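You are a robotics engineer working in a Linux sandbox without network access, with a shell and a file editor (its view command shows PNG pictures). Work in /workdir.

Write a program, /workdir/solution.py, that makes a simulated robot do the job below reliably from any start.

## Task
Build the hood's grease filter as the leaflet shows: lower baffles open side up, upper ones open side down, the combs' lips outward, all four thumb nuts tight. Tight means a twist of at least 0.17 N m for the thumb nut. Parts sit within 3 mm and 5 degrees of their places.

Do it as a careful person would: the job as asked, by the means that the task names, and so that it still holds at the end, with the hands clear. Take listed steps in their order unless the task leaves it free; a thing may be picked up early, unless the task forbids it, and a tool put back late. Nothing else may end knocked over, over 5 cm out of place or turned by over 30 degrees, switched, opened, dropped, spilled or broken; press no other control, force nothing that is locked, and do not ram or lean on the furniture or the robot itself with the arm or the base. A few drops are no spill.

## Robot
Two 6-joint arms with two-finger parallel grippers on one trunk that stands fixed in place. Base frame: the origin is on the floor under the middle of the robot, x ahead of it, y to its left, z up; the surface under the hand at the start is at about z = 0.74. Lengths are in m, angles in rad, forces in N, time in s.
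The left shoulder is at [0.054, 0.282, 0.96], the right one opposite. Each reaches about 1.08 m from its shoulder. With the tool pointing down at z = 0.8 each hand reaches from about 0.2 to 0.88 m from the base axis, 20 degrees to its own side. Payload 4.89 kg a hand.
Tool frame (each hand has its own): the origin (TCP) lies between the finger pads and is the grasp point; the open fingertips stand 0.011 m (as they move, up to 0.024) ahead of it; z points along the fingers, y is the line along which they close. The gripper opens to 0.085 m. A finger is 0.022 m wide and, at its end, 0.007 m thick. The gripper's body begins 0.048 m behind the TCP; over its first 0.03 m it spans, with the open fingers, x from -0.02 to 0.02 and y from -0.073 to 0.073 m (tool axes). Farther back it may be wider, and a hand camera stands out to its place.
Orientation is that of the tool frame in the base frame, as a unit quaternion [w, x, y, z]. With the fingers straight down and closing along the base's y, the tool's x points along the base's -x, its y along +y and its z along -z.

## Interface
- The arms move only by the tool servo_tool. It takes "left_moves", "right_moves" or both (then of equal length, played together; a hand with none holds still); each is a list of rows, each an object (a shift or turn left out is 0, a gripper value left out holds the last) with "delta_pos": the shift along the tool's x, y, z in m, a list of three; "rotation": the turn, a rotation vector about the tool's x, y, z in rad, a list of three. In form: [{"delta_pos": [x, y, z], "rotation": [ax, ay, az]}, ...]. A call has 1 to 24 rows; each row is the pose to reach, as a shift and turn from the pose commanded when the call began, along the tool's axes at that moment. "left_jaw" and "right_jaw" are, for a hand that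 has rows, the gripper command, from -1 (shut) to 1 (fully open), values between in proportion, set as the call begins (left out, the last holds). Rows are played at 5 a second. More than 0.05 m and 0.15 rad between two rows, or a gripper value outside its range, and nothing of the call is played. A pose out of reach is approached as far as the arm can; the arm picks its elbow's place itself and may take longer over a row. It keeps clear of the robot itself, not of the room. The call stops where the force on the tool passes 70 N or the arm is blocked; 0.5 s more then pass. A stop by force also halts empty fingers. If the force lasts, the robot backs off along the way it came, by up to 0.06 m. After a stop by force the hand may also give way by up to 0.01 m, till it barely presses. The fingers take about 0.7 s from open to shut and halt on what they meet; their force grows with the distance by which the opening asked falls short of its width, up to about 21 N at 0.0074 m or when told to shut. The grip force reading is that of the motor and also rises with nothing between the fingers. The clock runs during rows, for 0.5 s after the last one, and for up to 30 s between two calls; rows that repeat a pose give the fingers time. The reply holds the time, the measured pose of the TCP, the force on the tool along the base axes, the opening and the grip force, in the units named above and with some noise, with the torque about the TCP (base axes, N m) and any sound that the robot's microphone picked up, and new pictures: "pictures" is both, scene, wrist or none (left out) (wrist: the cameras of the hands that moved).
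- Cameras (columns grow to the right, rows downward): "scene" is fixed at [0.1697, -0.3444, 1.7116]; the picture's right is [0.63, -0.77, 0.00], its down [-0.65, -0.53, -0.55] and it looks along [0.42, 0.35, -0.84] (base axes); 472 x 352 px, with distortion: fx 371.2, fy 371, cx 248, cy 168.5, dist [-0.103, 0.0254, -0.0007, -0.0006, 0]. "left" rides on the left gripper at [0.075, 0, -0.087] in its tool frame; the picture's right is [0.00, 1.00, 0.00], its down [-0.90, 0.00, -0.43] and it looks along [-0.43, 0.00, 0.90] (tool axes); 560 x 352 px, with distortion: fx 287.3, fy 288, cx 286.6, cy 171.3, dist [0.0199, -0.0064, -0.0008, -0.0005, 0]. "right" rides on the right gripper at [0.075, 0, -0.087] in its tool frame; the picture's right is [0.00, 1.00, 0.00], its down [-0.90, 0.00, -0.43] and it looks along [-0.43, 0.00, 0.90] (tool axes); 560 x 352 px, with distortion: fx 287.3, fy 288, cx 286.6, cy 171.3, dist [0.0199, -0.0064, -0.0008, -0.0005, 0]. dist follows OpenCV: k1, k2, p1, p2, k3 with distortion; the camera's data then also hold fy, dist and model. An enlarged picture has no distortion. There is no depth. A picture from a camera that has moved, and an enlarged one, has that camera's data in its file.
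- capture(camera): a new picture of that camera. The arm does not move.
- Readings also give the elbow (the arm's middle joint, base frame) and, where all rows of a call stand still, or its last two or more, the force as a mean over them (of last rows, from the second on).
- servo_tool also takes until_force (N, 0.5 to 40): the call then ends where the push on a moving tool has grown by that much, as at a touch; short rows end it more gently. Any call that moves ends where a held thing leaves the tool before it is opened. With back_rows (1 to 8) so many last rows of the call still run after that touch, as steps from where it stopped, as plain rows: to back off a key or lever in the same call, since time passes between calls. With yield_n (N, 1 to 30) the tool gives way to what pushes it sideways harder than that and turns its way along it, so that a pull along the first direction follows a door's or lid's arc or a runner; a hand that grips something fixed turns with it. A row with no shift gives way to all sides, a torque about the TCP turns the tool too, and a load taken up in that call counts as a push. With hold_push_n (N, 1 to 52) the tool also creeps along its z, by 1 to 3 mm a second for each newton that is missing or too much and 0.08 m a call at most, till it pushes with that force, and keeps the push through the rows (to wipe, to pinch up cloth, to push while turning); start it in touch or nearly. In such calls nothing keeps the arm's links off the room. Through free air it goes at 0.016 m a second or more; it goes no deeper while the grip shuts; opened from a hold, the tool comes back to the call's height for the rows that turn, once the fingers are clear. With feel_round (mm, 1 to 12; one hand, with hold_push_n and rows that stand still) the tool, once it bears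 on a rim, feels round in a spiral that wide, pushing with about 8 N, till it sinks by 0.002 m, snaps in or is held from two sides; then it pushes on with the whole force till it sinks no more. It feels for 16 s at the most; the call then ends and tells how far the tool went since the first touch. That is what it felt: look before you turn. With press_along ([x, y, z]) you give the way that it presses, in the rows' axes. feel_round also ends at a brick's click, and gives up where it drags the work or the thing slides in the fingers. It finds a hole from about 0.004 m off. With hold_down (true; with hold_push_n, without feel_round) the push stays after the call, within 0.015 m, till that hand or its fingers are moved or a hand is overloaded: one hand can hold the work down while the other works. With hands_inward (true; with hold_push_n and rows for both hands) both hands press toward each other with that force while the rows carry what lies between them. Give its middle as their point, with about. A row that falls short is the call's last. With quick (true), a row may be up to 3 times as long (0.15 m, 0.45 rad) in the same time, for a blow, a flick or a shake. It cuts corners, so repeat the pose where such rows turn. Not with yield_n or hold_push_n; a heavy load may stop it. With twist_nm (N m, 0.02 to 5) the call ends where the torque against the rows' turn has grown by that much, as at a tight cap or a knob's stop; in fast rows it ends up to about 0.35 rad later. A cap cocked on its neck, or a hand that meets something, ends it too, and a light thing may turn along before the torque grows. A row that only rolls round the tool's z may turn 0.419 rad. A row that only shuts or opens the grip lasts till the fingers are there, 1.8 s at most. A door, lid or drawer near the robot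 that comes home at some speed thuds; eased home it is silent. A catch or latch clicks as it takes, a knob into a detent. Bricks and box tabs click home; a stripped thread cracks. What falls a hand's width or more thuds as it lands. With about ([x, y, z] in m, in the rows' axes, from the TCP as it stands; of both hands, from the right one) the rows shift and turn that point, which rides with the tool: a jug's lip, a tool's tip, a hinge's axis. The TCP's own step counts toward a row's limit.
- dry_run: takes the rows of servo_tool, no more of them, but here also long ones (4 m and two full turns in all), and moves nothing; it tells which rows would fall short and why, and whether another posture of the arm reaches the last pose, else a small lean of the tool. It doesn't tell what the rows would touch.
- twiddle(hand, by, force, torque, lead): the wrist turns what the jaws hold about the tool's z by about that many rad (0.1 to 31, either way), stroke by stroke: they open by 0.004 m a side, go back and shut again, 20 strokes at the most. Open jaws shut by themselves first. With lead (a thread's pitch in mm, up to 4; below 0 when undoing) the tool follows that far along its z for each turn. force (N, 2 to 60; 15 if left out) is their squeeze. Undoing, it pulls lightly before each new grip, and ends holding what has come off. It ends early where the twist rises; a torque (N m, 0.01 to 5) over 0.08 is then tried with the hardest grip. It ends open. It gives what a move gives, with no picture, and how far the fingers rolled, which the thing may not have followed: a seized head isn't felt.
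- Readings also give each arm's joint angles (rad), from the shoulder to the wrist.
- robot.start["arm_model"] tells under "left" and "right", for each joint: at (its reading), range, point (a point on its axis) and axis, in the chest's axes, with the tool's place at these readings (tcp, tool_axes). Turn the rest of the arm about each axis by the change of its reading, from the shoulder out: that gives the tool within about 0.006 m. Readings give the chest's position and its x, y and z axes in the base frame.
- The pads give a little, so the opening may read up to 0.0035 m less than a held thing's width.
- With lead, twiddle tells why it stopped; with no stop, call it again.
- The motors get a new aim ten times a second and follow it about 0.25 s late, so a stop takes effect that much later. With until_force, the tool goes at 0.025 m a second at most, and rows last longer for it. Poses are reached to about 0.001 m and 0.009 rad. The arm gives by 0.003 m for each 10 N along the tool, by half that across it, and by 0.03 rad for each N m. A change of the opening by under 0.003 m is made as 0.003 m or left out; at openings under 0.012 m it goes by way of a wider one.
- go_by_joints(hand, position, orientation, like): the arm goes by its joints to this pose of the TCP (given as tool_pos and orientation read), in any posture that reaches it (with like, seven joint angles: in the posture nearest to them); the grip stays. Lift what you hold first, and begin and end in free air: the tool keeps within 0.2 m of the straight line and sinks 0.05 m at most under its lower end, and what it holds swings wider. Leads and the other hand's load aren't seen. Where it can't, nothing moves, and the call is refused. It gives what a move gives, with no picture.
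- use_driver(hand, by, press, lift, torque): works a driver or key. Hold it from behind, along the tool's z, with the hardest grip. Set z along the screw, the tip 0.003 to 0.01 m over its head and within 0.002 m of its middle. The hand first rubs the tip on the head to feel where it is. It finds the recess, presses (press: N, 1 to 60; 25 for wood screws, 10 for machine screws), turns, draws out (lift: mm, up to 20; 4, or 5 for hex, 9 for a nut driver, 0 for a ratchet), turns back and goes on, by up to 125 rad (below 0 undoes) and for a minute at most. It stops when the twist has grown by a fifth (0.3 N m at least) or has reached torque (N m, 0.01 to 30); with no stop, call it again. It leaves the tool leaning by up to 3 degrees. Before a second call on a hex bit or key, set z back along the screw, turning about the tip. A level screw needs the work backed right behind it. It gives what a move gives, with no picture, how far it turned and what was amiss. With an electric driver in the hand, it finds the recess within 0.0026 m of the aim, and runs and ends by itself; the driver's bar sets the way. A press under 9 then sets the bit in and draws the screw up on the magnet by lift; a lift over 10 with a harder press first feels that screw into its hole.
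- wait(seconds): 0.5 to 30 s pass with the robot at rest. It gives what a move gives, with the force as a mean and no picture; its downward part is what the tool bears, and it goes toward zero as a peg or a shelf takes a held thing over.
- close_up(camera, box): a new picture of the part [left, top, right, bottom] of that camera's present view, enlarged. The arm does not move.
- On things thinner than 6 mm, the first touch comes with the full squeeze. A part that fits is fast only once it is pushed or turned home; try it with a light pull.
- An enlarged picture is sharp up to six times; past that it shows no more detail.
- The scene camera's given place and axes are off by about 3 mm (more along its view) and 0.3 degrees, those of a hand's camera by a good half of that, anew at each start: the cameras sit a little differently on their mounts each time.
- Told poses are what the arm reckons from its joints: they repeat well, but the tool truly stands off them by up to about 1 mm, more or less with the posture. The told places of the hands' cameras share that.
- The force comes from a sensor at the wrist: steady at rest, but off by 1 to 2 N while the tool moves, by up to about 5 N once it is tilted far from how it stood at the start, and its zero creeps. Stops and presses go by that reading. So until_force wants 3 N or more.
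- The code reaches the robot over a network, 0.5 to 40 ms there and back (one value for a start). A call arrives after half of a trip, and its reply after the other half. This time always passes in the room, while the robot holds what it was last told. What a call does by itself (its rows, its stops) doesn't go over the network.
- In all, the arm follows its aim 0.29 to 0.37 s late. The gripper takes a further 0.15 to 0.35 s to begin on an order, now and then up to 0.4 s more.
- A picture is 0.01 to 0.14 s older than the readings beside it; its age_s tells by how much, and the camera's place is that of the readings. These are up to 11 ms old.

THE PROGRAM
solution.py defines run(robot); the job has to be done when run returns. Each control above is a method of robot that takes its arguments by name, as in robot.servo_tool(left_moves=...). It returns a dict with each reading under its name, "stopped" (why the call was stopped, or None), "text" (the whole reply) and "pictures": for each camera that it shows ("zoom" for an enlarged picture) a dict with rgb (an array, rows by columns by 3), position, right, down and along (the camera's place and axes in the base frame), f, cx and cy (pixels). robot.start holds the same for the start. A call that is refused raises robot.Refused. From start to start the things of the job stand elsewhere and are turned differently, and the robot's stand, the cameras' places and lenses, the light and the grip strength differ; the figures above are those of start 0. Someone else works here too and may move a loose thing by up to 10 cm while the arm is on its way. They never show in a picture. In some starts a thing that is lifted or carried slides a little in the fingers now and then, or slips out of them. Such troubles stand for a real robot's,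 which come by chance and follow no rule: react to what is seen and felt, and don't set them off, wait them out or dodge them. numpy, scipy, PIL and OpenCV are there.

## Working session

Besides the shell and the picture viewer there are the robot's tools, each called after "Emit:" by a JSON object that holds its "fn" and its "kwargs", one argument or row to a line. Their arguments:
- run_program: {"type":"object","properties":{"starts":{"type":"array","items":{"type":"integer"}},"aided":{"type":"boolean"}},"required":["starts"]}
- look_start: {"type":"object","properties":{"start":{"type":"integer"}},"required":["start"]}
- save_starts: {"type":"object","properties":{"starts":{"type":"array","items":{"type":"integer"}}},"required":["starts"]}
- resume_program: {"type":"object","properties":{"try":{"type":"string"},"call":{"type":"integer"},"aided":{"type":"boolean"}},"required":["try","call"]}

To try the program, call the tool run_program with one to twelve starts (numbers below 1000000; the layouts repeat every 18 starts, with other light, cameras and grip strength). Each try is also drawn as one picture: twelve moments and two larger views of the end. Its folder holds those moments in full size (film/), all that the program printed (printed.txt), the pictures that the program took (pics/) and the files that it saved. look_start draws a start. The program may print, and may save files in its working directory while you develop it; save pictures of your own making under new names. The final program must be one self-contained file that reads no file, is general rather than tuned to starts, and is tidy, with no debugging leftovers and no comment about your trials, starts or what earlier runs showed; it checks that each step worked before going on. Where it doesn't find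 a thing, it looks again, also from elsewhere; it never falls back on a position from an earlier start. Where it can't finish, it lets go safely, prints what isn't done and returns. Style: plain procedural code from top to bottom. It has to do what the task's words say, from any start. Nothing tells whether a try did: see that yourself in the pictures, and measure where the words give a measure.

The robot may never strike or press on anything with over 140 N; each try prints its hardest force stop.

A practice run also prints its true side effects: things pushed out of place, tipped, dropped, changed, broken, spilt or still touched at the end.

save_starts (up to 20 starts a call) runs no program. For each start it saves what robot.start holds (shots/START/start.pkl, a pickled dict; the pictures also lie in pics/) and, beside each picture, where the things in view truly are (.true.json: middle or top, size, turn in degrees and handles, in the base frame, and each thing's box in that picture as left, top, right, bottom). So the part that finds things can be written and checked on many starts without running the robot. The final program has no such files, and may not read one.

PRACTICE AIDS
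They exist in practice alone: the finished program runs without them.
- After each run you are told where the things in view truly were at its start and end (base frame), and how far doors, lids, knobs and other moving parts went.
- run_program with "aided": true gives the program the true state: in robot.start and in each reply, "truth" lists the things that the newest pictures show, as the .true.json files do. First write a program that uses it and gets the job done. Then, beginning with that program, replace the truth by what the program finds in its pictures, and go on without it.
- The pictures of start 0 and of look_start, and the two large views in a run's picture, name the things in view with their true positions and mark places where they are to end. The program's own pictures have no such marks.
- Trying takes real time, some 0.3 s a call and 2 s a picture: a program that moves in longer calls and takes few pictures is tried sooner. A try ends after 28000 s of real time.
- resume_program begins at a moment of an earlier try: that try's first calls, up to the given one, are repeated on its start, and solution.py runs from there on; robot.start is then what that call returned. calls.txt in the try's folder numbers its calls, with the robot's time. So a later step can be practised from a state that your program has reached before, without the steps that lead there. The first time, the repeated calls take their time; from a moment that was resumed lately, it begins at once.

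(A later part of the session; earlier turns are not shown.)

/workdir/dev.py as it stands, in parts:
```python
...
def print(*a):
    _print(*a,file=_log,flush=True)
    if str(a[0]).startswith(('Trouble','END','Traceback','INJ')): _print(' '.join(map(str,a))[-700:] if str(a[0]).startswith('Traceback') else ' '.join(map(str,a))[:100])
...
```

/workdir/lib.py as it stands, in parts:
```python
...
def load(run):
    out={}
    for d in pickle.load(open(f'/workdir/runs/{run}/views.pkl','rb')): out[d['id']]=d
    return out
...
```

```bash
cd /workdir; cat src/f_job.py
```

```text
# ---------------------------------------------------------------- taking a part up

# For each kind: its width between the fingers, where they take it (along, across), and how far down their tips go.
# A baffle is taken off its middle so that its end shows in the hand's camera.
GRIPS = {
    "lower baffle": (0.030, 0.016, 0, 0.005),
    "upper baffle": (0.030, 0.016, 0, 0.004),
    "comb": (0.0256, 0, 0.0018, 0.002),
    "rail": (0.022, 0, 0, 0.001),
    "handle": (0.014, 0, 0, 0.022),
    "nut": (0.024, 0, 0, 0.0075),
}
# How much wider than a part the fingers open.
SPARE = 0.008
# How far the hand may lean near the bench: with its camera below it, and with its camera above it.
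LEANS = (-0.26, 1.08)


def known_points(job):
    return joined(known(job))["points"]


def can_reach(job, hand, pose, limit=REACH):
    return stretch(job, hand, pose) < limit and abs(heading(pose)) < WRIST_TURN


def fair_grasps(kind, pose):
    """The grasps with which an upright part can go straight into the filter."""
    width, along, across, tips = GRIPS[kind]
    roll, pitch, yaw = angles(pose)
    pose = shift(*pose[:3, 3], roll * (abs(roll) > 0.1), pitch * (abs(pitch) > 0.02), yaw)
    ways = [(pose, 0), (pose, np.pi)]
    if kind == "nut":
        ways = [(shift(*pose[:3, 3], yaw=yaw), 0) for yaw in np.linspace(-1.5, 1.5, 11)]
    grips = [(pose, shift(0, across, tips + tip_depth(width), yaw=turn) @ shift(-along)) for pose, turn in ways]
    return [{"hand": pose @ grip, "held": inv(grip), "width": width, "fair": True, "cost": 0} for pose, grip in grips]


def grasp_across(kind, pose, base, depth, cost=0):
    """The grasp, turned like base, in which the fingers reach so deep over the part's section at base."""
    points = apply(inv(base) @ pose, SHAPES[kind]["points"])
    points = points[np.abs(points[:, 0]) < 0.011]
    tips = max(points[:, 2].max() - depth, points[:, 2].min() + 0.002)
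    across = points[points[:, 2] > tips - 0.003, 1]
    hand = base @ shift(0, (across.min() + across.max()) / 2, tips + tip_depth(np.ptp(across)))
    return {"hand": hand, "held": inv(hand) @ pose, "width": np.ptp(across), "fair": False, "cost": cost}


def rough_grasps(kind, pose):
    """Grasps that will lift a part however it lies, to set it down better."""
    middle = middle_of(kind, pose)
    if kind == "nut":
        toward = np.arctan2(pose[1, 2], pose[0, 2]) if pose[2, 2] > -0.9 else np.pi
        ways = [(LEANS[0], np.pi, 1), (LEANS[0], 0, 2)] + [(0, turn, 3) for turn in np.arange(12) * np.pi / 6]
        return [grasp_across(kind, pose, shift(*middle[:3, 3], pitch=lean, yaw=toward + turn), 0.015, cost)
                for lean, turn, cost in ways]
    grasps = []
    for turn in (np.eye(4), HALF_TURN):
        roll, pitch, yaw = angles(middle @ turn)
        roll, pitch = np.clip((roll + np.pi / 4) % (np.pi / 2) - np.pi / 4, -0.35, 0.35), np.clip(pitch, -0.26, 0.26)
        for along in (-0.07, -0.048, -0.025, 0.025, 0.048, 0.07):
            base = shift(*apply(middle, (along, 0, 0)), roll, pitch, yaw)
            grasps += [grasp_across(kind, pose, base, depth, 1 + 20 * abs(along) + extra)
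                       for depth, extra in ((0.014, 0), (0.007, 1))]
    return grasps


def room_for(job, points, grasp):
    """How far the open gripper stays from these points; a grasp that has been blocked before has no room."""
    if any(norm(grasp["hand"][:3, 3] - other[:3, 3]) < 0.004 and abs(grasp["hand"][:3, 0] @ other[:3, 0]) > 0.98
           for other in job["blocked"]):
        return -0.005
    faces = np.vstack([gripper_faces(grasp["width"] + SPARE), WRIST_FACES])
    return heights_over(faces, apply(inv(grasp["hand"] @ DOWN), points)).max(2).min()


def targets(job, hand, kind, held):
    """The free places that this hand can bring its part to, in order, each with the part's pose in the frame."""
    found = []
    for number in free_places(job, kind):
        turns = [0] if kind == "comb" else np.arange(4) * np.pi / 2 if kind == "nut" else [0, np.pi]
        seats = [PLACES[kind][number] @ shift(yaw=turn) for turn in turns]
        seat = min(seats, key=lambda seat: abs(heading(job["frame"] @ seat @ inv(held))))
        if can_reach(job, hand, job["frame"] @ seat @ inv(held)):
            found.append((number, seat))
    return found


def worth_passing(hand, kind, held):
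    """Whether a long part comes nearer to upright when the other hand takes it a quarter turn further round."""
    return kind != "nut" and held[2, 2] < 0.7 and -side_of(hand) * held[1, 2] > -0.7


def plan_grasp(job, kind, pose):
    """The best hand and grasp for a part, and whether the fingers have room there."""
    points, options = known_points(job), []
    for grasp in (fair_grasps(kind, pose) if upright(pose) else []) + rough_grasps(kind, pose):
        room = room_for(job, points, grasp)
        for hand in HANDS:
            useful = (targets(job, hand, kind, grasp["held"]) if grasp["fair"]
                      else worth_passing(hand, kind, grasp["held"]))
            cost = (grasp["cost"] + 0.9 * (not useful) + 0.3 * (hand != nearer_hand(job, pose))
                    + 0.02 * abs(heading(grasp["hand"])) + 20 * max(0, 0.01 - room) + 3000 * max(0, -room))
            if can_reach(job, hand, grasp["hand"], REACH + 0.025):
                options.append((cost, hand, grasp, room > -0.0015))
    if not options:
        raise Trouble(f"a {kind} lies out of reach")
    return min(options, key=lambda option: option[0])[1:]


def make_room(job, hand, kind, pose, grasp):
    """Press lightly on a part that lies too close to its neighbour and slide it aside."""
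    neighbours = cKDTree(known_points(job))
    steps = [shift(*(by * level(grasp["hand"])[:3, 1])) for by in (-0.02, 0.02, -0.012, 0.012)]
    step = max(steps, key=lambda step: neighbours.query(apply(step @ pose, SHAPES[kind]["points"]))[0].min())
    travel(job, hand, raised(grasp["hand"], 0.035), max(grasp["width"] - 0.01, 0))
    lower(job, hand, grasp["hand"], 4)
    play(job, hand, line(hand_pose(job, hand), step @ hand_pose(job, hand), 0.003), hold_push_n=5)
    rise(job, hand)
    job["loose"].insert(0, (kind, step @ pose))


def see_held(job, hand, views, spread=GRIPPED):
    """Measure how the part sits in the fingers: it stays put in the views while its background shifts."""
    kind, held = job["held"][hand]
    views = [dict(view, camera=inv(view["hand"]) @ view["camera"], hand=np.eye(4)) for view in views]
    held, support = locate(views, SHAPES[kind], held, spread)
    if support < GOOD_FIT:
        raise Trouble(f"the {kind} does not show in the fingers as it should")
    job["held"][hand] = kind, held
    return held


def draw_back(job, hand):
    """Open just enough to clear what is between the fingers and back off along them."""
    set_jaw(job, hand, opening(job, hand) + SPARE)
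    move(job, hand, hand_pose(job, hand) @ shift(z=0.05), step=0.02)


def let_go(job, hand):
    released(job, hand)
    draw_back(job, hand)


def lift(job, hand, by):
    """Raise the held part gently; one that is caught is let go where it is."""
    if glide(job, hand, [raised(hand_pose(job, hand), by)], 0.005, until_force=6):
        kind = job["held"][hand][0]
        let_go(job, hand)
        raise Trouble(f"the {kind} is caught and does not come up")


def grip(job, hand, kind, grasp):
    """Go down over the part from just above it and shut the fingers on it."""
    glide(job, hand, [grasp["hand"]], 0.005, until_force=4)
    held = inv(hand_pose(job, hand)) @ grasp["hand"] @ grasp["held"]
    if norm(held[:3, 3] - grasp["held"][:3, 3]) > 0.004:
        job["blocked"].append(grasp["hand"])
        raise Trouble(f"the fingers met something above the {kind}")
    set_jaw(job, hand, 0)
    width = opening(job, hand)
    if width < 0.002 or grasp["fair"] and abs(width - grasp["width"]) > 0.004:
        job["blocked"] += [grasp["hand"]] * (width >= 0.002)
        raise Trouble(f"the fingers shut to {width:.4f} m, which is no {kind}")
    job["held"][hand] = kind, raised(grasp["held"], held[2, 3] - grasp["held"][2, 3])


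def pick(job, hand, kind, grasp):
    travel(job, hand, grasp["hand"] @ shift(z=0.035), grasp["width"] + SPARE)
    grip(job, hand, kind, grasp)
    job["blocked"].append(grasp["hand"])
    lift(job, hand, 0.04)
    job["blocked"], job["mirages"] = [], []
    if grasp["fair"]:
        see_held(job, hand, [take_view(job, hand)], (0.0005,) + GRIPPED[1:])


def pass_over(job, hand):
    """Hand a long part to the other hand, which takes it a quarter turn further round."""
    taker, quarter = other_hand(hand), side_of(hand) * np.pi / 2
    travel(job, hand, shift(0.45, 0.03, TABLE + 0.2, roll=-quarter / 2))
    kind, held = job["held"][hand]
    base = hand_pose(job, hand) @ shift(np.copysign(0.05, middle_of(kind, held)[0, 3]), roll=quarter)
    grasp = grasp_across(kind, hand_pose(job, hand) @ held, base, 0.014)
    move(job, taker, grasp["hand"] @ shift(z=0.15), grasp["hand"] @ shift(z=0.04), gap=grasp["width"] + 2 * SPARE)
    grip(job, taker, kind, grasp)
    let_go(job, hand)
    move(job, hand, hand_pose(job, hand) @ shift(z=0.1))


def put_aside(job, hand):
    """Set the held part down on the bare bench, where both hands reach it; a nut is stood up as far as it goes."""
    kind, held = job["held"][hand]
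    lean = np.arctan2(1e-6 - held[0, 2], held[2, 2]) if kind == "nut" else np.arctan(held[2, 0] / held[0, 0])
    pose = shift(pitch=np.clip(lean, *LEANS), yaw=side_of(hand) * np.pi / 2) @ held
    points = known_points(job)
    point = max(job["bare"], key=lambda point: min((np.abs(points - point)[:, :2] - (0.06, 0.16)).max(1).min(), 0))
    pose[:3, 3] = 0
    pose[:3, 3] = point - (0, 0, apply(pose, SHAPES[kind]["points"])[:, 2].min())
    travel(job, hand, raised(pose, 0.04) @ inv(held))
    lower(job, hand, raised(pose, -0.006) @ inv(held), 4)
    let_go(job, hand)
    job["loose"].insert(0, (kind, pose))


# ---------------------------------------------------------------- putting a part in

STUD_TIP = 0.061
# A nut sits this high over its place on the start of its thread; a baffle that stops higher lies on a tooth.
THREAD = 0.0067
TWIST = 0.23


def overlook(job, hand, over):
    """A pose at the same height and heading from which the camera sees one whole side of the frame."""
    turn = heading(inv(job["frame"]) @ over)
    pose = job["frame"] @ shift(yaw=turn) @ shift(-0.076 if abs(np.cos(turn)) > 0.7 else -0.033)
    return drawn_in(job, hand, rigid(over[:3, :3], [pose[0, 3], pose[1, 3], over[2, 3]]), REACH)


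def line_up(job, hand, seat):
    """Hold the part over its place and judge part and frame in the same pictures; returns the hand's goal."""
    for _ in range(4):
        kind, before = job["held"][hand]
        over = raised(job["frame"] @ seat, STUD_TIP + 0.02 - seat[2, 3]) @ inv(before)
        views = []
        for pose in (overlook(job, hand, over), over):
            travel(job, hand, pose)
            views.append(take_view(job, hand))
        held = see_held(job, hand, views)
        see_frame(job, [dict(view, holds=[(kind, view["hand"] @ held)]) for view in views])
        goal = job["frame"] @ seat @ inv(held)
        if norm(goal[:2, 3] - over[:2, 3]) < 0.003 and norm(as_vector(inv(before) @ held)[3:5]) < 0.04:
            return goal
    raise Trouble(f"the {kind} would not stay lined up")


def seat_part(job, hand, seat):
    """Lower the part into its place by touch; one that lands on a stud feels round for it."""
    kind = job["held"][hand][0]
    entry = 0.02 if "baffle" in kind else STUD_TIP + 0.005 - seat[2, 3]
    for _ in range(3):
        goal = line_up(job, hand, seat)
        move(job, hand, raised(goal, STUD_TIP + 0.012 - seat[2, 3]), raised(goal, entry), step=0.015)
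        settle_at(job, hand, raised(goal, entry))
        lower(job, hand, raised(goal, -0.002))
        if "baffle" not in kind and hand_pose(job, hand)[2, 3] - goal[2, 3] > THREAD + 0.001:
            play(job, hand, [hand_pose(job, hand)] * 2, hold_push_n=5, feel_round=5)
        short = hand_pose(job, hand)[2, 3] - goal[2, 3]
        if short < THREAD + (0 if "baffle" in kind else 0.002):
            let_go(job, hand)
            return
        lift(job, hand, STUD_TIP + 0.02 - seat[2, 3] - short)
    raise Trouble(f"the {kind} stopped {short:.3f} m above its place")


def place_of(job, kind, pose):
    """The number of the free place that the part lies in, if any."""
    for number in free_places(job, kind):
        error = inv(job["frame"] @ PLACES[kind][number]) @ pose
        along = error[0, 0] if kind == "comb" else abs(error[0, 0])
        if kind == "nut":
            lies_in = norm(error[:2, 3]) < 0.004 and abs(error[2, 3] - 0.003) < 0.007 and upright(error)
        else:
            lies_in = norm(error[:3, 3]) < 0.003 and min(along, error[2, 2]) > np.cos(0.08)
        if lies_in:
            return number
    return None


def overview(job, hand):
    view = view_from(job, hand, job["frame"][:3, 3], 0.28, crosswise(job["frame"]))
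    see_frame(job, [view])
    return view


def shows_in_place(job, views, kind, number):
    """Whether a part that is left out of the list of placed ones shows in this place."""
    place = job["frame"] @ PLACES[kind][number]
    pose, support = locate(views, SHAPES[kind], place, SEATED, assembly(job, job["frame"])[1:])
    return support > GOOD_FIT and place_of(job, kind, pose) == number


def check_layer(job, hand, kind):
    """Look at the placed parts of this kind. One that is found lying elsewhere counts as loose again."""
    view = overview(job, hand)
    for number in [number for other, number in job["placed"] if other == kind]:
        place = job["frame"] @ PLACES[kind][number]
        job["placed"].remove((kind, number))
        try:
            seen = shows_in_place(job, [view], kind, number) or shows_in_place(
                job, [close_view(job, hand, kind, place, lean) for lean in (-0.4, 0)], kind, number)
            if not seen:
                search_near(job, kind, place, look_round(job, place))
        finally:
            if missing(job, kind):
                job["placed"].append((kind, number))
            elif kind == "nut":
                job["tight"].discard(number)


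def add_part(job, kind):
    """Fetch one loose part of this kind and put it into the filter, or a step nearer to it."""
    if missing(job, kind) == len(free_places(job, kind)):
        search_bench(job)
    index = next((i for i, (other, _) in enumerate(job["loose"]) if other == kind), None)
    if index is None:
        raise Trouble(f"no loose {kind} was found")
    job["last"] = job["loose"].pop(index)[1]
    pose = look_closely(job, kind, job["last"])
    if pose is None:
        job["mirages"].append(job["last"][:2, 3])
        raise Trouble(f"the {kind} is not where it was")
    if place_of(job, kind, pose) is not None:
        job["placed"].append((kind, place_of(job, kind, pose)))
        return
    hand, grasp, has_room = plan_grasp(job, kind, pose)
    if not has_room or len(job["blocked"]) > 2:
        job["blocked"].clear()
        make_room(job, hand, kind, pose, grasp)
        return
    pick(job, hand, kind, grasp)
    held = job["held"][hand][1]
    places = targets(job, hand, kind, held) if grasp["fair"] else []
    if places:
        seat_part(job, hand, places[0][1])
        job["placed"].append((kind, places[0][0]))
        if kind != "nut":
            check_layer(job, hand, kind)
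    elif worth_passing(hand, kind, held):
        pass_over(job, hand)
        put_aside(job, other_hand(hand))
    else:
        put_aside(job, hand)


def tighten(job, number):
    """Turn a nut that sits on its stud till the wrist feels that it is tight."""
    hand, width = nearer_hand(job, job["frame"] @ PLACES["nut"][number]), GRIPS["nut"][0]
    overview(job, hand)
    job["last"] = job["frame"] @ PLACES["nut"][number]
    tips_on_seat = shift(*job["last"][:3, 3]) @ shift(z=tip_depth(width))
    travel(job, hand, raised(tips_on_seat, 0.035), width + SPARE + 0.002)
    for height in (0.012, 0.0075, 0.0075):
        lower(job, hand, raised(tips_on_seat, height), 4)
        stopped = noted(job, job["robot"].twiddle(hand=hand, by=31, lead=1.0, torque=TWIST))["stopped"]
        if stopped:
            break
    rise(job, hand)
    reached = re.search(r"at about ([\d.]+) N m", stopped or "")
    if "torque asked" not in (stopped or "") and not (reached and float(reached[1]) >= 0.19):
        job["placed"].remove(("nut", number))
        raise Trouble(f"the nut did not get tight: {stopped or 'it turns on and on'}")
    job["tight"].add(number)
    check_layer(job, hand, "nut")


# ---------------------------------------------------------------- the job

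PATIENCE = 14


def free_hands(job):
    """Set down what the hands hold and take them up out of the way."""
    for hand in HANDS:
        if hand not in job["held"] and hand_pose(job, hand)[2, 3] < TABLE + 0.25:
            draw_back(job, hand)
    for hand in list(job["held"]):
        put_aside(job, hand)


def recover(job, kind):
    """After a trouble: empty the hands, then look again at the filter and where the part was last."""
    last = job["last"]
    free_hands(job)
    views = look_round(job, job["frame"])
    if not find_frame(job, views):
        search_bench(job)
    search_near(job, kind, job["frame"], views)
    if missing(job, kind) and norm(last[:2, 3] - job["frame"][:2, 3]) > 0.05:
        search_near(job, kind, last, look_round(job, last))


def undone(job):
    """What is left to do, in its order: a kind of part to put in, or the number of a nut to tighten."""
    slack = [number for kind, number in job["placed"] if kind == "nut" and number not in job["tight"]]
    return [("nut", number) for number in slack] + [(kind, None) for kind in PLACES for _ in free_places(job, kind)]


def new_job(robot):
    bases = {hand: np.array(robot.start["chest position"][:2]) + robot.start["arm_model"][hand]["point"][0][:2]
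             for hand in HANDS}
    return {"robot": robot, "now": dict(robot.start), "bases": bases, "mount": {hand: np.eye(4) for hand in HANDS},
            "frame": shift(*BENCH_MIDDLE, TABLE), "last": shift(*BENCH_MIDDLE, TABLE), "bare": None, "searches": 0,
            "loose": [], "placed": [], "tight": set(), "held": {}, "blocked": [], "mirages": []}


def build(job):
    """Work through the steps till all are done or PATIENCE tries in a row have brought the job no further."""
    best, idle, troubled = 0, 0, False
    while undone(job) and idle < PATIENCE:
        try:
            kind, nut = undone(job)[0]
            if job["bare"] is None:
                get_bearings(job)
            elif troubled:
                recover(job, kind)
            elif nut is None:
                add_part(job, kind)
            else:
                tighten(job, nut)
            troubled = False
        except (Trouble, job["robot"].Refused) as trouble:
            print("Trouble:", trouble)
            troubled = True
        done = len(job["placed"]) + len(job["tight"])
        best, idle = max(best, done), 0 if done > best else idle + 1


def finish(job):
    """Leave the hands empty and clear of the filter, and say how far the job got."""
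    try:
        free_hands(job)
    except (Trouble, job["robot"].Refused) as trouble:
        print("Trouble:", trouble)
    for hand in HANDS:
        try:
            if hand in job["held"]:
                lower(job, hand, raised(hand_pose(job, hand), TABLE + 0.03 - hand_pose(job, hand)[2, 3]))
                let_go(job, hand)
            park(job, hand)
        except (Trouble, job["robot"].Refused) as trouble:
            print("Trouble:", trouble)
    for kind, nut in undone(job):
        print(f"Not done: a {kind} is not in its place." if nut is None else "Not done: a nut is not tight.")
    if not undone(job):
        print("The filter is built and its four nuts are tight.")


def run(robot):
    job = new_job(robot)
    build(job)
    finish(job)
```

```bash
cd /workdir; cat mk.sh dev.py cfg.py inj.py res.py lg.sh sv.py lib.py ed.py t_fall.py; nproc; free -g; ls runs | tail -30
```

```text
#!/bin/sh
cd /workdir; cat src/*.py $@ > solution.py; python3 -c "import ast;ast.parse(open('solution.py').read())" && wc -l solution.py


# ================= development hooks
import pickle as _pk, time as _tm
np.set_printoptions(precision=1,suppress=True,linewidth=170)
_log=open('log.txt','w'); _print=print
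def print(*a):
    _print(*a,file=_log,flush=True)
    if str(a[0]).startswith(('Trouble','END','Traceback','INJ')): _print(' '.join(map(str,a))[-700:] if str(a[0]).startswith('Traceback') else ' '.join(map(str,a))[:100])
_L={'views':[],'n':0,'job':None}
def _s(p):
    v=np.r_[p[:3,3]*1000,np.degrees(Rotation.from_matrix(p[:3,:3]).as_euler('xyz'))]; return '['+' '.join('%.1f'%x for x in v)+']'
def _wrap(name,after=None,before=None):
    f=globals()[name]
    def g(*a,**k):
        if before: before(*a,**k)
        r=f(*a,**k)
        if after: after(r,*a,**k)
        return r
    globals()[name]=g
def _try(name,rep):
    f=globals()[name]
    def g(*a,**k):
        try: return f(*a,**k)
        finally: rep(*a,**k)
    globals()[name]=g
def _noted(r,job,reply):
    _L['n']+=1
    if reply.get('stopped') and 'as much as was asked' not in reply['stopped']: print('   #%d t%.0f STOP'%(_L['n'],reply['t']),reply['stopped'][:150],reply.get('fingers rolled',''))
    for l in reply.get('text','').split('\n'):
        if any(w in l.lower() for w in('sound','heard','thud','click','crack','feel','felt')): print('   #%d SOUND'%_L['n'],l[:150])
_wrap('noted',_noted)
_vo=view_of
def _state(job): return {k:x for k,x in job.items() if k not in('robot','now')}
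def view_of(picture,mount,hp,op):
    v=_vo(picture,mount,hp,op); _L['n']+=1; v['id']=_L['n']
    job=_L['job']
    if job:
        pic={k:x for k,x in picture.items() if k!='rgb'}
        _L['views'].append(dict(id=v['id'],pic=pic,jpg=cv2.imencode('.png',picture['rgb'])[1],mount=mount,hand=hp,op=op,state=_pk.loads(_pk.dumps(_state(job)))))
    return v
def _nj(r,robot): _L['job']=r
if 'RESUME' in globals():
    _nj0=new_job
    def new_job(robot):
        import base64
        R=RESUME[min(RESUME,key=lambda t:abs(t-robot.start['t']))]
        robot.start.setdefault('arm_model',{h:{'point':[[0.06,s*0.42,0]]} for h,s in(('left',1),('right',-1))}); robot.start.setdefault('chest position',[0,0,0.96])
        job=_nj0(robot); job['now'].update(R[2]); job['now'].update(robot.start)
        job.update(_pk.loads(base64.b64decode(R[1]))); _L['n']=R[0]; _L['recover']=R[3]; return job
    _b0=build
    def build(job):
        if _L['recover']:
            try: recover(job,undone(job)[0][0])
            except Trouble as t: print('Trouble:',t)
        _b0(job)
_wrap('new_job',_nj)
_last={}
def _loc(r,*a,**k): _last['fit']=r
_wrap('locate',_loc)
_wrap('fit_frame',lambda r,job,views,*a:print('  #%d frame'%views[-1]['id'],_s(r[0]),'%.2f'%r[1],len(views)))
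_wrap('calibrate',lambda r,job,hand,v:print('cal',hand,'mount',_s(job['mount'][hand]),'frame',_s(job['frame'])))
_wrap('fit_lying',lambda r,v,kind,g:print('~  #%d lying'%v[-1]['id'],kind,_s(r[0]),'%.2f'%r[1]))
_wrap('fit_fallen',lambda r,v,kind,g:kind=='nut' or print('~  #%d fallen'%v[-1]['id'],kind,_s(r[0]),'%.2f'%r[1]))
def _bf(r,*a): _last['best']=r
_wrap('best_fit',_bf)
def _es(r,*a): _last['share']=r
_wrap('edge_share',_es)
_wrap('look_closely',lambda r,job,kind,p:print('  #%d close'%_L['n'],kind,_s(_last['best'][0]),'%.2f share %.2f'%(_last['best'][1],_last.get('share',0)),'NONE' if r is None else ''))
_wrap('take_stock',lambda r,job,*a:print('  stock missing',{k:missing(job,k) for k in PLACES if missing(job,k)}))
_ST={}
def _ap(job,kind,rec=False):
    print('== #%d t%.0f'%(_L['n'],job['now']['t']),'RECOVER' if rec else '',kind,len(job['placed']))
    _ST[_L['n']]=(_pk.dumps(_state(job)),{k:x for k,x in job['now'].items() if k.startswith(('left_','right_')) or k=='t'},rec)
_wrap('add_part',before=_ap)
_wrap('tighten',before=lambda job,n:_ap(job,'tighten %d'%n))
_wrap('recover',before=lambda job,k:_ap(job,k,True))
_wrap('room_for',lambda r,job,p,g:g.update(room=r))
_wrap('plan_grasp',lambda r,*a:print('  plan',r[0],'fair' if r[1]['fair'] else 'ROUGH',_s(r[1]['hand']),'w %.1f room %.1f'%(r[1]['width']*1000,r[1]['room']*1000)))
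_wrap('grip',lambda r,job,hand,*a:print('  #%d gripped'%_L['n'],hand,'w %.1f'%(1000*opening(job,hand)),'F',job['now'][hand+'_contact_force']))
_try('see_held',lambda job,hand,view,*a:print('  #%d held'%view[-1]['id'],_s(_last['fit'][0]),'%.2f'%_last['fit'][1]))
_wrap('shows_in_place',lambda r,job,v,kind,n:print('  seat' if not r or len(v)>1 else '~ seat',kind,n,_s(inv(job['frame']@PLACES[kind][n])@_last['fit'][0]),'%.2f'%_last['fit'][1],r))
_wrap('lower',lambda r,job,hand,*a,**k:print('  #%d lower short %.1f'%(_L['n'],r*1000),'F',job['now'][hand+'_contact_force']))
_wrap('put_aside',lambda r,job,hand,*a:print('  aside',_s(job['loose'][0][1])))
_wrap('make_room',lambda r,job,hand,*a:print('  dragged',_s(job['loose'][0][1])))
_wrap('pass_over',lambda r,job,hand,*a:print('  passed over'))
_run=run
def run(robot):
    t0=_tm.time()
    try: _run(robot)
    except Exception as e:
        import traceback; print(traceback.format_exc())
    finally:
        job=_L['job']
        _ap(job,'end')
        _pk.dump(_L['views'],open('views.pkl','wb')); _pk.dump(_ST,open('states.pkl','wb'))
        print('END calls',_L['n'],'placed',len(job['placed']),'tight',len(job['tight']),'t %.0f'%job['now']['t'],'real %.0f'%(_tm.time()-t0))

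SEED=0; LIMIT=3; P_DROP={k:1 for k in PLACES}

# ---- injected drops (development only)
_lu=line_up
def line_up(job,hand,seat):
    if 'rng' not in _L: _L['rng']=np.random.default_rng(int(job['frame'][0,3]*1e6)+SEED); _L['dropped']=-1
    rng=_L['rng']; kind,held=job['held'][hand]
    if _L['dropped']!=len(job['placed']) and rng.random()<P_DROP[kind]:
        _L['dropped']=len(job['placed'])
        over=raised(job["frame"]@seat,STUD_TIP+0.02-seat[2,3])@inv(held)
        poses=[hand_pose(job,hand)]
        for g in route(job,hand,overlook(job,hand,over))+[over]: poses+=line(poses[-1],g,0.04)
        k=max(1,int(rng.uniform(0.25,1)*len(poses))-2)
        if k>1: play(job,hand,poses[1:k][-23:])
        tw=shift(roll=rng.normal()*0.07,pitch=rng.normal()*0.07)
        rows=[p@tw if i else p for i,p in enumerate(poses[k:k+4])]
        rows=[hand_pose(job,hand)]+rows
        rows=sum([line(a,b,0.045) for a,b in zip(rows,rows[1:])],[])
        play(job,hand,rows+rows[-1:],GRIPS[kind][0]+0.012)
        print('INJ drop',kind,'#%d'%_L['n'],_s(inv(job['frame'])@hand_pose(job,hand)@held))
        set_jaw(job,hand,0); released(job,hand)
        raise Trouble('injected')
    return _lu(job,hand,seat)
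_un=undone
def undone(job): return _un(job) if len(job['placed'])<LIMIT else []
# res.py run:call [run:call ...] [extra.py]
import sys,pickle,base64,os
R={}
for a in sys.argv[1:]:
    if a.endswith('.py'): continue
    run,n=a.split(':'); n=int(n)
    st,now,rec=pickle.load(open(f'runs/{run}/states.pkl','rb'))[n]
    R[now['t']]=(n,base64.b64encode(st).decode(),now,rec)
open('resume_state.txt','w').write(f'\nRESUME={R!r}\n')
os.system('./mk.sh resume_state.txt dev.py '+' '.join(a for a in sys.argv[1:] if a.endswith('.py')))
#!/bin/sh
# lg.sh run from to : log between calls
awk -v a=$2 -v b=${3:-99999} '/^== #/{n=substr($2,2)+0} n>=a&&n<=b&&!/^~/' runs/$1/log.txt | sed 's/stopped in row/row/; s/the force on the tool changed by as much as was asked.*/touch/; s/; the commanded.*//' | grep -v "frame \[.*0\.[0-3]. .$" | uniq | cut -c1-120
# sv.py run id[:crop] ... : show views (a trailing z zooms the middle)
from lib import *
run=sys.argv[1]; D=load(run); ims=[]
for a in sys.argv[2:]:
    v=V(D[int(a.rstrip('zk'))]); im=overlay(v,v['state']['loose'] if 'k' in a else (),2 if 'z' in a else 1)
    if 'z' in a: im=im[60:412,280:840].copy()
    cv2.putText(im,a,(5,18),0,0.6,(255,255,0),2); ims.append(im)
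sheet(ims,min(3,len(ims)) if len(ims)!=4 else 2)
import pickle,sys,json,time,glob,os
exec(''.join(open(f).read() for f in sorted(glob.glob('/workdir/src/*.py'))))
np.set_printoptions(precision=2,suppress=True,linewidth=170)
def load(run):
    out={}
    for d in pickle.load(open(f'/workdir/runs/{run}/views.pkl','rb')): out[d['id']]=d
    return out
def V(d):
    v=view_of(dict(d['pic'],rgb=cv2.imdecode(d['jpg'],1)),d['mount'],d['hand'],d['op']); v['state']=d['state']; v['id']=d['id']; return v
def S(p):
    v=np.r_[p[:3,3]*1000,np.degrees(Rotation.from_matrix(p[:3,:3]).as_euler('xyz'))]; return '['+' '.join('%.1f'%x for x in v)+']'
def P(x,y,z,r=0,p=0,w=0): return shift(x/1000,y/1000,z/1000,*np.radians([r,p,w]))
def overlay(v,items=(),k=1,others=()):
    im=cv2.resize((255*(v['rgb']/255.)**0.8).astype('uint8'),None,fx=k,fy=k,interpolation=cv2.INTER_CUBIC)
    for kind,pose in items:
        Q,N=outline(v,SHAPES[kind],pose,others)[:2]
        for u in pixels(v,Q,pose): cv2.circle(im,tuple(np.round(((u+0.5)*k-0.5)*8).astype(int)),4 if k==1 else 7,(255,0,0),-1,cv2.LINE_AA,3)
    return im
def sheet(ims,cols,fn='/workdir/pics/m.png'):
    h=max(i.shape[0] for i in ims); w=max(i.shape[1] for i in ims)
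    ims=[np.pad(i,((0,h-i.shape[0]),(0,w-i.shape[1]),(0,0))) for i in ims]; ims+=[ims[0]*0]*(-len(ims)%cols)
    cv2.imwrite(fn,np.vstack([np.hstack(ims[i:i+cols]) for i in range(0,len(ims),cols)])[...,::-1])
def rep(fn,a,b,n=1):
    p='/workdir/'+(fn if '/' in fn or fn.startswith('dev') else 'src/'+fn); s=open(p).read()
    assert s.count(a)==n,(fn,s.count(a),a[:60])
    open(p,'w').write(s.replace(a,b))
exec(open('lib.py').read())
import re
def colour_share(views,kind,pose):
    colour,_,length,_=PATCHES[kind]
    pts=apply(middle_of(kind,pose),np.outer(np.linspace(-length,length,21),(0.9,0,0)))
    return np.mean([sample(colour_map(v,colour),pixels(v,pts[None])).mean() for v in views])
for run in sys.argv[1:]:
    D=load(run); L=open(f'runs/{run}/log.txt').read().split('\n')
    for l in L:
        m=re.match(r'  #(\d+) close (.*) \[(.*)\] (\S+) share (\S+)',l)
        if not m: continue
        i=int(m[1]); kind=m[2]; pose=P(*map(float,m[3].split()))
        ids=[j for j in sorted(D) if i-5<=j<=i]
        views=[V(D[j]) for j in ids]; st=views[-1]['state']
        pts=apply(pose,SHAPES[kind]['points'])
        gap=cKDTree(joined(known(st))['points']).query(pts)[0].min()
        print(run[-3:],i,len(ids),S(pose),m[4],m[5],'col %.2f low %.0f gap %.0f'%(colour_share(views,kind,pose),1000*(pts[:,2].min()-TABLE),gap*1000))
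2
               total        used        free      shared  buff/cache   available
Mem:               3           0           3           0           0           3
Swap:              0           0           0
011_start0
011_start14
011_start16
011_start2
012_start0
012_start14
012_start16
012_start3
013_start3
014_start3
015_start3
016_start3
017_start1
017_start10
017_start11
017_start12
017_start15
017_start2
017_start4
017_start5
017_start6
017_start7
017_start8
017_start9
018_start3
019_start5
020_start0
020_start13
020_start6
020_start9
```

```bash
cd /workdir; ./lg.sh 020_start6 50 200 | head -90; echo; ./lg.sh 020_start13 50 140 | head -50
```

```text
== #56 t133 RECOVER lower baffle 0
  #64 frame [531.6 142.6 739.8 0.0 0.0 91.3] 0.80 2
  stock missing {'lower baffle': 1}
  #70 close lower baffle [550.4 320.3 736.2 104.5 0.2 -0.0] 0.55 share 0.48 
== #70 t164  lower baffle 0
  #77 close lower baffle [549.1 318.4 733.7 95.4 -0.6 -0.0] 0.47 share 0.47 
  plan left ROUGH [500.9 308.0 757.7 5.4 -0.6 -0.0] w 16.0 room -1.3
Trouble: the fingers met something above the lower baffle
== #79 t187 RECOVER lower baffle 0
  #85 frame [531.5 142.3 740.1 0.0 0.0 91.2] 0.81 2
  #85 frame [531.5 142.3 740.2 0.0 0.0 91.2] 0.81 2
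  stock missing {'lower baffle': 1}
  #93 close lower baffle [514.5 22.9 732.8 -1.7 -0.1 1.2] 0.35 share 0.29 NONE
  #99 close lower baffle [528.2 -2.3 769.1 -127.7 -2.3 1.7] 0.32 share 0.29 NONE
  stock missing {'lower baffle': 1}
  #111 close lower baffle [788.8 284.6 795.3 -88.6 -0.8 90.3] 0.43 share 0.36 NONE
  #117 close lower baffle [785.5 319.5 788.9 135.7 10.4 -169.4] 0.29 share 0.36 NONE
== #117 t261  lower baffle 0
  #121 close lower baffle [565.0 385.6 746.7 0.2 -0.1 0.0] 0.80 share 0.85 
  plan left fair [549.0 385.6 775.4 0.0 0.0 0.0] w 30.0 room 6.8
  #124 gripped left w 30.0 F [-0.1, 0.9, 0.2]
  #126 held [17.0 0.3 -30.5 -0.1 -0.1 0.2] 0.79
  #130 held [16.8 0.4 -30.3 -0.2 0.2 0.1] 0.80
  #130 frame [531.3 142.6 739.8 0.0 0.0 91.3] 0.82 2
  #136 lower short 0.3 F [-0.5, 0.4, -0.6]
  #140 frame [531.6 142.5 740.0 0.0 0.0 91.2] 0.78 1
== #140 t298  lower baffle 1
  #144 close lower baffle [565.2 446.0 747.1 0.2 -0.1 0.1] 0.77 share 0.84 
  plan left fair [549.2 446.0 775.8 0.0 0.0 0.1] w 30.0 room 7.3
  #147 gripped left w 30.0 F [0.1, 0.8, 0.2]
  #149 held [15.9 0.1 -31.4 -0.2 -0.3 -0.1] 0.80
INJ drop lower baffle #151 [114.4 -6.4 82.3 0.6 -2.2 -90.7]
Trouble: injected
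== #152 t321 RECOVER lower baffle 1
  #160 frame [531.4 142.7 739.9 0.0 0.0 91.2] 0.79 2
  stock missing {'lower baffle': 2}
  #167 close lower baffle [528.7 -15.0 734.9 7.7 -0.3 -0.3] 0.35 share 0.29 NONE
  #174 close lower baffle [517.5 280.7 755.1 -67.9 1.1 0.4] 0.41 share 0.29 NONE
  stock missing {'lower baffle': 1}
  #186 close lower baffle [538.3 55.7 726.4 -4.7 2.5 179.9] 0.36 share 0.37 NONE
  #193 close lower baffle [522.6 59.1 785.2 -104.7 -0.2 1.0] 0.40 share 0.37 NONE
== #193 t408  lower baffle 1
  #197 close lower baffle [556.6 390.8 746.9 0.2 -0.1 0.9] 0.78 share 0.84 
  plan left fair [540.6 390.6 775.6 0.0 0.0 0.9] w 30.0 room 11.0
  #200 gripped left w 30.0 F [0.9, 0.3, 0.7]
  #202 held [16.1 0.2 -30.2 -0.0 -0.4 0.1] 0.81
  #206 held [15.7 0.3 -30.1 -0.2 -0.0 0.1] 0.79
  #206 frame [531.3 142.6 740.1 0.0 0.0 91.3] 0.77 2
  #212 lower short 0.5 F [0.0, 0.2, 0.1]
  #216 frame [531.4 142.2 740.0 0.0 0.0 91.2] 0.76 1

== #56 t134 RECOVER lower baffle 0
  #64 frame [629.7 134.6 739.6 0.0 0.0 -86.8] 0.81 2
  stock missing {'lower baffle': 1}
  #71 close lower baffle [643.2 -8.8 738.1 105.2 0.3 0.8] 0.53 share 0.49 
== #71 t170  lower baffle 0
  #77 close lower baffle [641.3 -8.8 735.3 25.1 1.8 2.0] 0.39 share 0.49 NONE
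Trouble: the lower baffle is not where it was
== #77 t179 RECOVER lower baffle 0
  #84 frame [629.8 134.5 739.7 0.0 0.0 -86.8] 0.81 2
  #84 frame [629.8 134.6 739.7 0.0 0.0 -86.8] 0.81 2
  stock missing {'lower baffle': 1}
  #92 close lower baffle [545.9 182.8 739.1 -20.3 -0.4 93.4] 0.42 share 0.17 NONE
  #98 close lower baffle [637.2 8.2 754.8 21.9 -2.5 3.2] 0.34 share 0.17 NONE
  stock missing {'lower baffle': 1}
  #111 close lower baffle [784.0 -135.8 807.1 81.7 0.0 90.0] 0.52 share 0.56 
== #111 t254  lower baffle 0
  #117 close lower baffle [799.8 -136.1 811.7 -98.2 0.4 89.8] 0.54 share 0.57 
  plan right ROUGH [788.2 -160.9 835.9 -8.2 0.4 89.8] w 16.0 room 40.0
Trouble: the fingers shut to 0.0000 m, which is no lower baffle
== #120 t272 RECOVER lower baffle 0
  #129 frame [629.9 134.7 739.6 0.0 0.0 -86.8] 0.81 2
  #129 frame [629.9 134.7 739.6 0.0 0.0 -86.8] 0.80 2
  stock missing {'lower baffle': 1}
  #136 close lower baffle [629.5 -11.1 733.2 4.3 5.9 1.8] 0.39 share 0.21 NONE
  #143 close lower baffle [619.5 -7.5 759.1 -106.9 -1.3 3.6] 0.41 share 0.21 NONE
  stock missing {'lower baffle': 1}
  #156 close lower baffle [797.5 -137.6 780.1 52.3 0.4 89.9] 0.51 share 0.58 
```

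```bash
cd /workdir; head -c 1500 runs/020_start6/log.txt; grep -n INJ runs/020_start6/log.txt runs/020_start13/log.txt; python3 - <<'E'
exec(open('lib.py').read())
for run in ('020_start6','020_start13'):
    D=load(run); print(run,sorted(D)[:70])
E
```

```text
  #13 frame [529.9 140.8 737.2 0.0 0.0 91.7] 0.65 2
  #18 frame [560.4 385.8 741.2 0.0 0.0 89.2] 0.20 2
  #11 frame [627.4 141.5 737.4 0.0 0.0 90.4] 0.20 2
  #11 frame [615.3 130.8 741.4 0.0 0.0 -1.5] 0.16 2
  #34 frame [531.6 142.7 738.9 0.0 0.0 91.0] 0.73 4
cal left mount [0.1 0.1 -1.2 -0.1 0.0 -0.2] frame [531.6 142.7 739.8 0.0 0.0 91.2]
  #43 frame [529.2 138.7 740.5 0.0 0.0 91.3] 0.58 4
cal right mount [2.1 1.6 1.0 -0.1 0.0 0.2] frame [531.2 141.1 740.6 0.0 0.0 91.1]
~  #24 lying comb [700.4 446.0 755.4 -0.3 -0.1 90.0] 0.80
~  #18 lying comb [757.8 445.9 755.2 0.0 0.1 -90.1] 0.81
~  #16 lying comb [988.4 -384.3 755.8 -1.6 -1.9 91.4] 0.18
~  #9 lying comb [803.3 -458.6 759.5 -1.7 -2.3 -180.0] 0.21
~  #11 lying handle [564.0 -417.2 749.3 -0.5 0.3 -0.3] 0.78
~  #5 lying handle [506.9 -372.6 750.4 -0.9 -0.6 175.8] 0.78
~  #11 lying rail [763.2 130.5 755.6 -1.0 -0.1 89.8] 0.80
~  #11 lying rail [707.1 130.4 755.6 -0.5 -0.2 89.9] 0.74
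~  #24 lying rail [576.9 508.5 753.2 -1.5 0.3 0.3] 0.40
~  #24 lying rail [580.1 444.8 746.0 -6.4 0.2 0.0] 0.51
~  #26 lying rail [581.8 386.0 745.6 2.6 0.3 -0.1] 0.42
~  #20 lying rail [466.6 650.1 754.9 0.5 2.6 18.6] 0.41
~  #20 lying lower baffle [473.0 657.9 735.9 2.1 -1.3 17.7] 0.71
~  #24 lying lower baffle [565.8 506.1 746.6 0.7 0.1 -0.1] 0.77
~  #5 lying lower baffle [564.3 -118.6 764.5 177.7 -0.5 -0.1] 0.80
~  #18 lying lower baffle [565.5 325.6 746.6 -0.0 -0.1 0.0] 0.80
~  #16 lying lower baffle [565.6 445.7 746.8 -0.4 0.0 -0.1] 0.76
~ runs/020_start6/log.txt:49:INJ drop lower baffle #55 [320.5 35.7 81.8 4.7 -2.3 -79.8]
runs/020_start6/log.txt:138:INJ drop lower baffle #151 [114.4 -6.4 82.3 0.6 -2.2 -90.7]
runs/020_start6/log.txt:234:INJ drop lower baffle #262 [155.9 27.8 80.2 -4.8 3.7 -84.2]
runs/020_start13/log.txt:53:INJ drop lower baffle #55 [-331.2 33.6 78.3 -4.8 8.5 106.8]
runs/020_start13/log.txt:247:INJ drop lower baffle #245 [-74.5 -1.3 81.2 6.2 4.2 88.7]
020_start6 [3, 5, 7, 9, 11, 13, 16, 18, 20, 22, 24, 26, 28, 30, 32, 34, 37, 39, 41, 43, 46, 48, 53, 60, 62, 64, 66, 68, 70, 73, 75, 77, 83, 85, 87, 89, 91, 93, 95, 97, 99, 101, 103, 105, 107, 109, 111, 113, 115, 117, 119, 121, 126, 128, 130, 140, 142, 144, 149, 156, 158, 160, 163, 165, 167, 170, 172, 174, 176, 178]
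020_start13 [3, 5, 7, 9, 11, 13, 16, 18, 20, 22, 24, 26, 28, 30, 32, 34, 37, 39, 41, 43, 46, 48, 53, 60, 62, 64, 67, 69, 71, 73, 75, 77, 82, 84, 86, 88, 90, 92, 94, 96, 98, 101, 103, 105, 107, 109, 111, 113, 115, 117, 125, 127, 129, 132, 134, 136, 139, 141, 143, 146, 148, 150, 152, 154, 156, 158, 160, 162, 173, 175]
```

```bash
cd /workdir; python3 sv.py 020_start6 101k 103k 105k 156k 158k 160k 176k 178k 180k
```

```text
(no output)
```

View /workdir/pics/m.png

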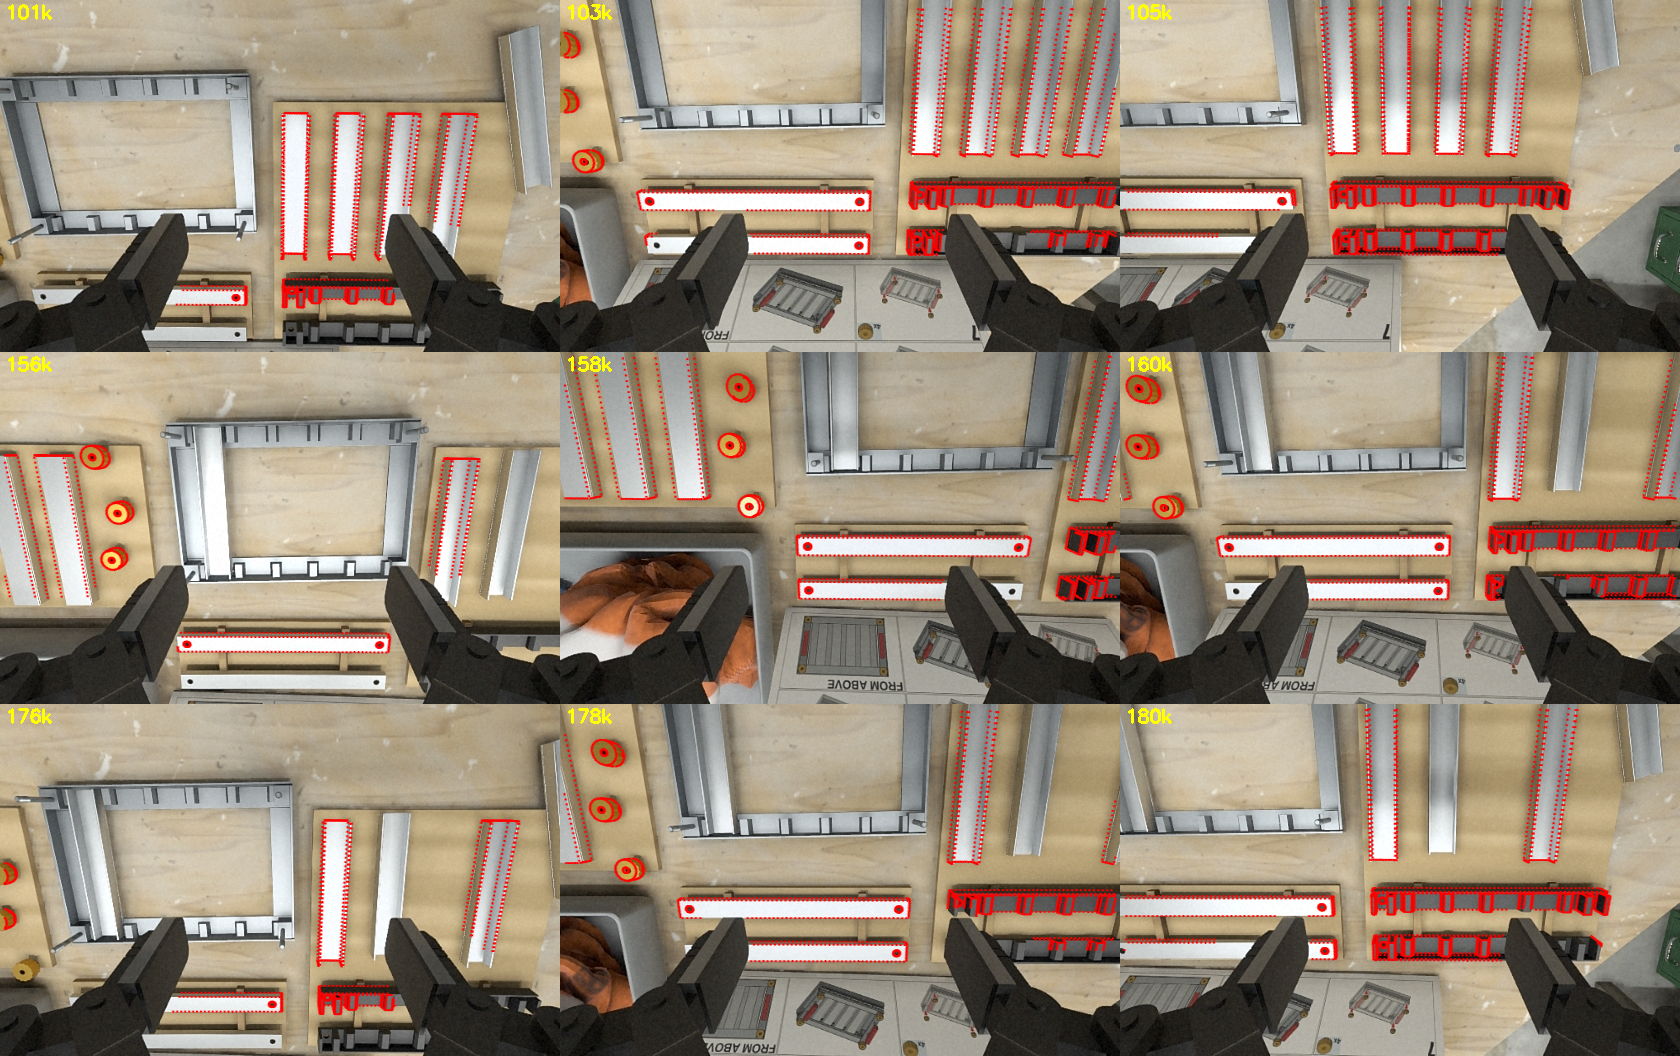

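```bash
cd /workdir; python3 t_fall.py 020_start0 020_start6 020_start9 020_start13 > o1.txt; python3 - <<'E'
import re
rows=[]
for l in open('/workdir/o1.txt'):
    m=re.search(r'\] (\S+) (\S+) col (\S+) low (\S+) gap (\S+)',l); s,sh,c,low,gap=map(float,m.groups())
    rests=-4<low<18 or low>0 and gap<12
    rows.append((s+sh-0.3*(not rests)-0.3*(c<0.5),l.strip()))
for r in sorted(rows):
    if 0.65<r[0]<1.5: print('%.2f'%r[0],r[1])
E
```

```text
0.68 t13 424 3 [819.0 -131.9 785.2 24.4 0.3 88.0] 0.41 0.57 col 0.92 low 39 gap 46
0.73 rt6 70 3 [550.4 320.3 736.2 104.5 0.2 -0.0] 0.55 0.48 col 0.63 low -23 gap 2
0.75 rt0 311 3 [905.1 122.2 754.8 -111.4 -0.3 90.1] 0.65 0.70 col 0.22 low -5 gap 11
0.75 t13 162 3 [797.6 -146.5 775.3 52.9 0.0 90.1] 0.51 0.54 col 0.67 low 23 gap 45
0.76 t13 414 3 [793.8 -135.6 780.0 50.1 0.2 90.1] 0.49 0.57 col 0.66 low 28 gap 42
0.77 rt0 270 3 [862.8 162.1 813.8 -117.1 -0.1 90.1] 0.50 0.57 col 0.67 low 53 gap 31
0.77 rt6 193 3 [522.6 59.1 785.2 -104.7 -0.2 1.0] 0.40 0.37 col 0.76 low 26 gap 9
0.78 t13 210 3 [905.1 -305.4 779.4 140.8 5.4 25.0] 0.31 0.47 col 0.74 low 10 gap 72
0.79 t13 156 3 [797.5 -137.6 780.1 52.3 0.4 89.9] 0.51 0.58 col 0.66 low 28 gap 46
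0.86 rt0 264 3 [859.7 157.3 775.4 139.0 2.5 89.1] 0.43 0.43 col 1.00 low 10 gap 1
0.87 t13 402 3 [807.2 -138.5 789.2 -130.0 0.1 90.2] 0.44 0.73 col 0.67 low 27 gap 42
0.98 rt0 142 3 [650.0 330.2 754.0 48.0 -0.2 2.4] 0.50 0.48 col 0.98 low 3 gap 1
0.98 rt0 148 3 [654.2 331.6 759.7 147.2 -0.5 2.6] 0.52 0.46 col 0.95 low -3 gap 2
1.01 rt0 170 3 [654.5 331.4 760.8 142.0 0.2 2.9] 0.51 0.50 col 0.92 low -1 gap 3
1.02 rt0 164 3 [654.6 331.2 759.1 145.9 0.5 3.0] 0.51 0.51 col 0.97 low -3 gap 1
1.12 rt0 192 3 [654.9 327.0 757.7 -33.3 0.9 1.8] 0.53 0.59 col 1.00 low 8 gap 2
1.23 rt0 186 3 [654.8 328.1 758.7 -29.8 -0.3 2.4] 0.59 0.64 col 1.00 low 11 gap 1
1.32 rt9 165 3 [646.2 298.6 745.7 -26.6 -0.3 179.4] 0.68 0.64 col 1.00 low -1 gap 1
1.41 rt0 206 3 [423.5 11.1 750.3 -34.6 0.4 91.0] 0.60 0.81 col 0.91 low 1 gap 132
1.47 rt9 266 3 [559.0 138.6 749.7 0.6 6.6 2.9] 0.71 0.76 col 1.00 low -1 gap 1
1.47 rt0 97 2 [421.6 11.9 738.4 0.2 -0.2 -90.0] 0.67 0.80 col 1.00 low -2 gap 131
1.47 t13 48 3 [670.4 659.3 738.2 -1.5 0.3 29.1] 0.68 0.79 col 0.67 low -3 gap 84
1.49 rt6 293 3 [489.4 441.4 763.1 0.4 0.1 14.4] 0.74 0.75 col 1.00 low 23 gap 0
1.49 rt0 120 3 [659.6 397.1 746.9 -0.1 -0.3 3.0] 0.68 0.81 col 0.82 low 6 gap 30
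```

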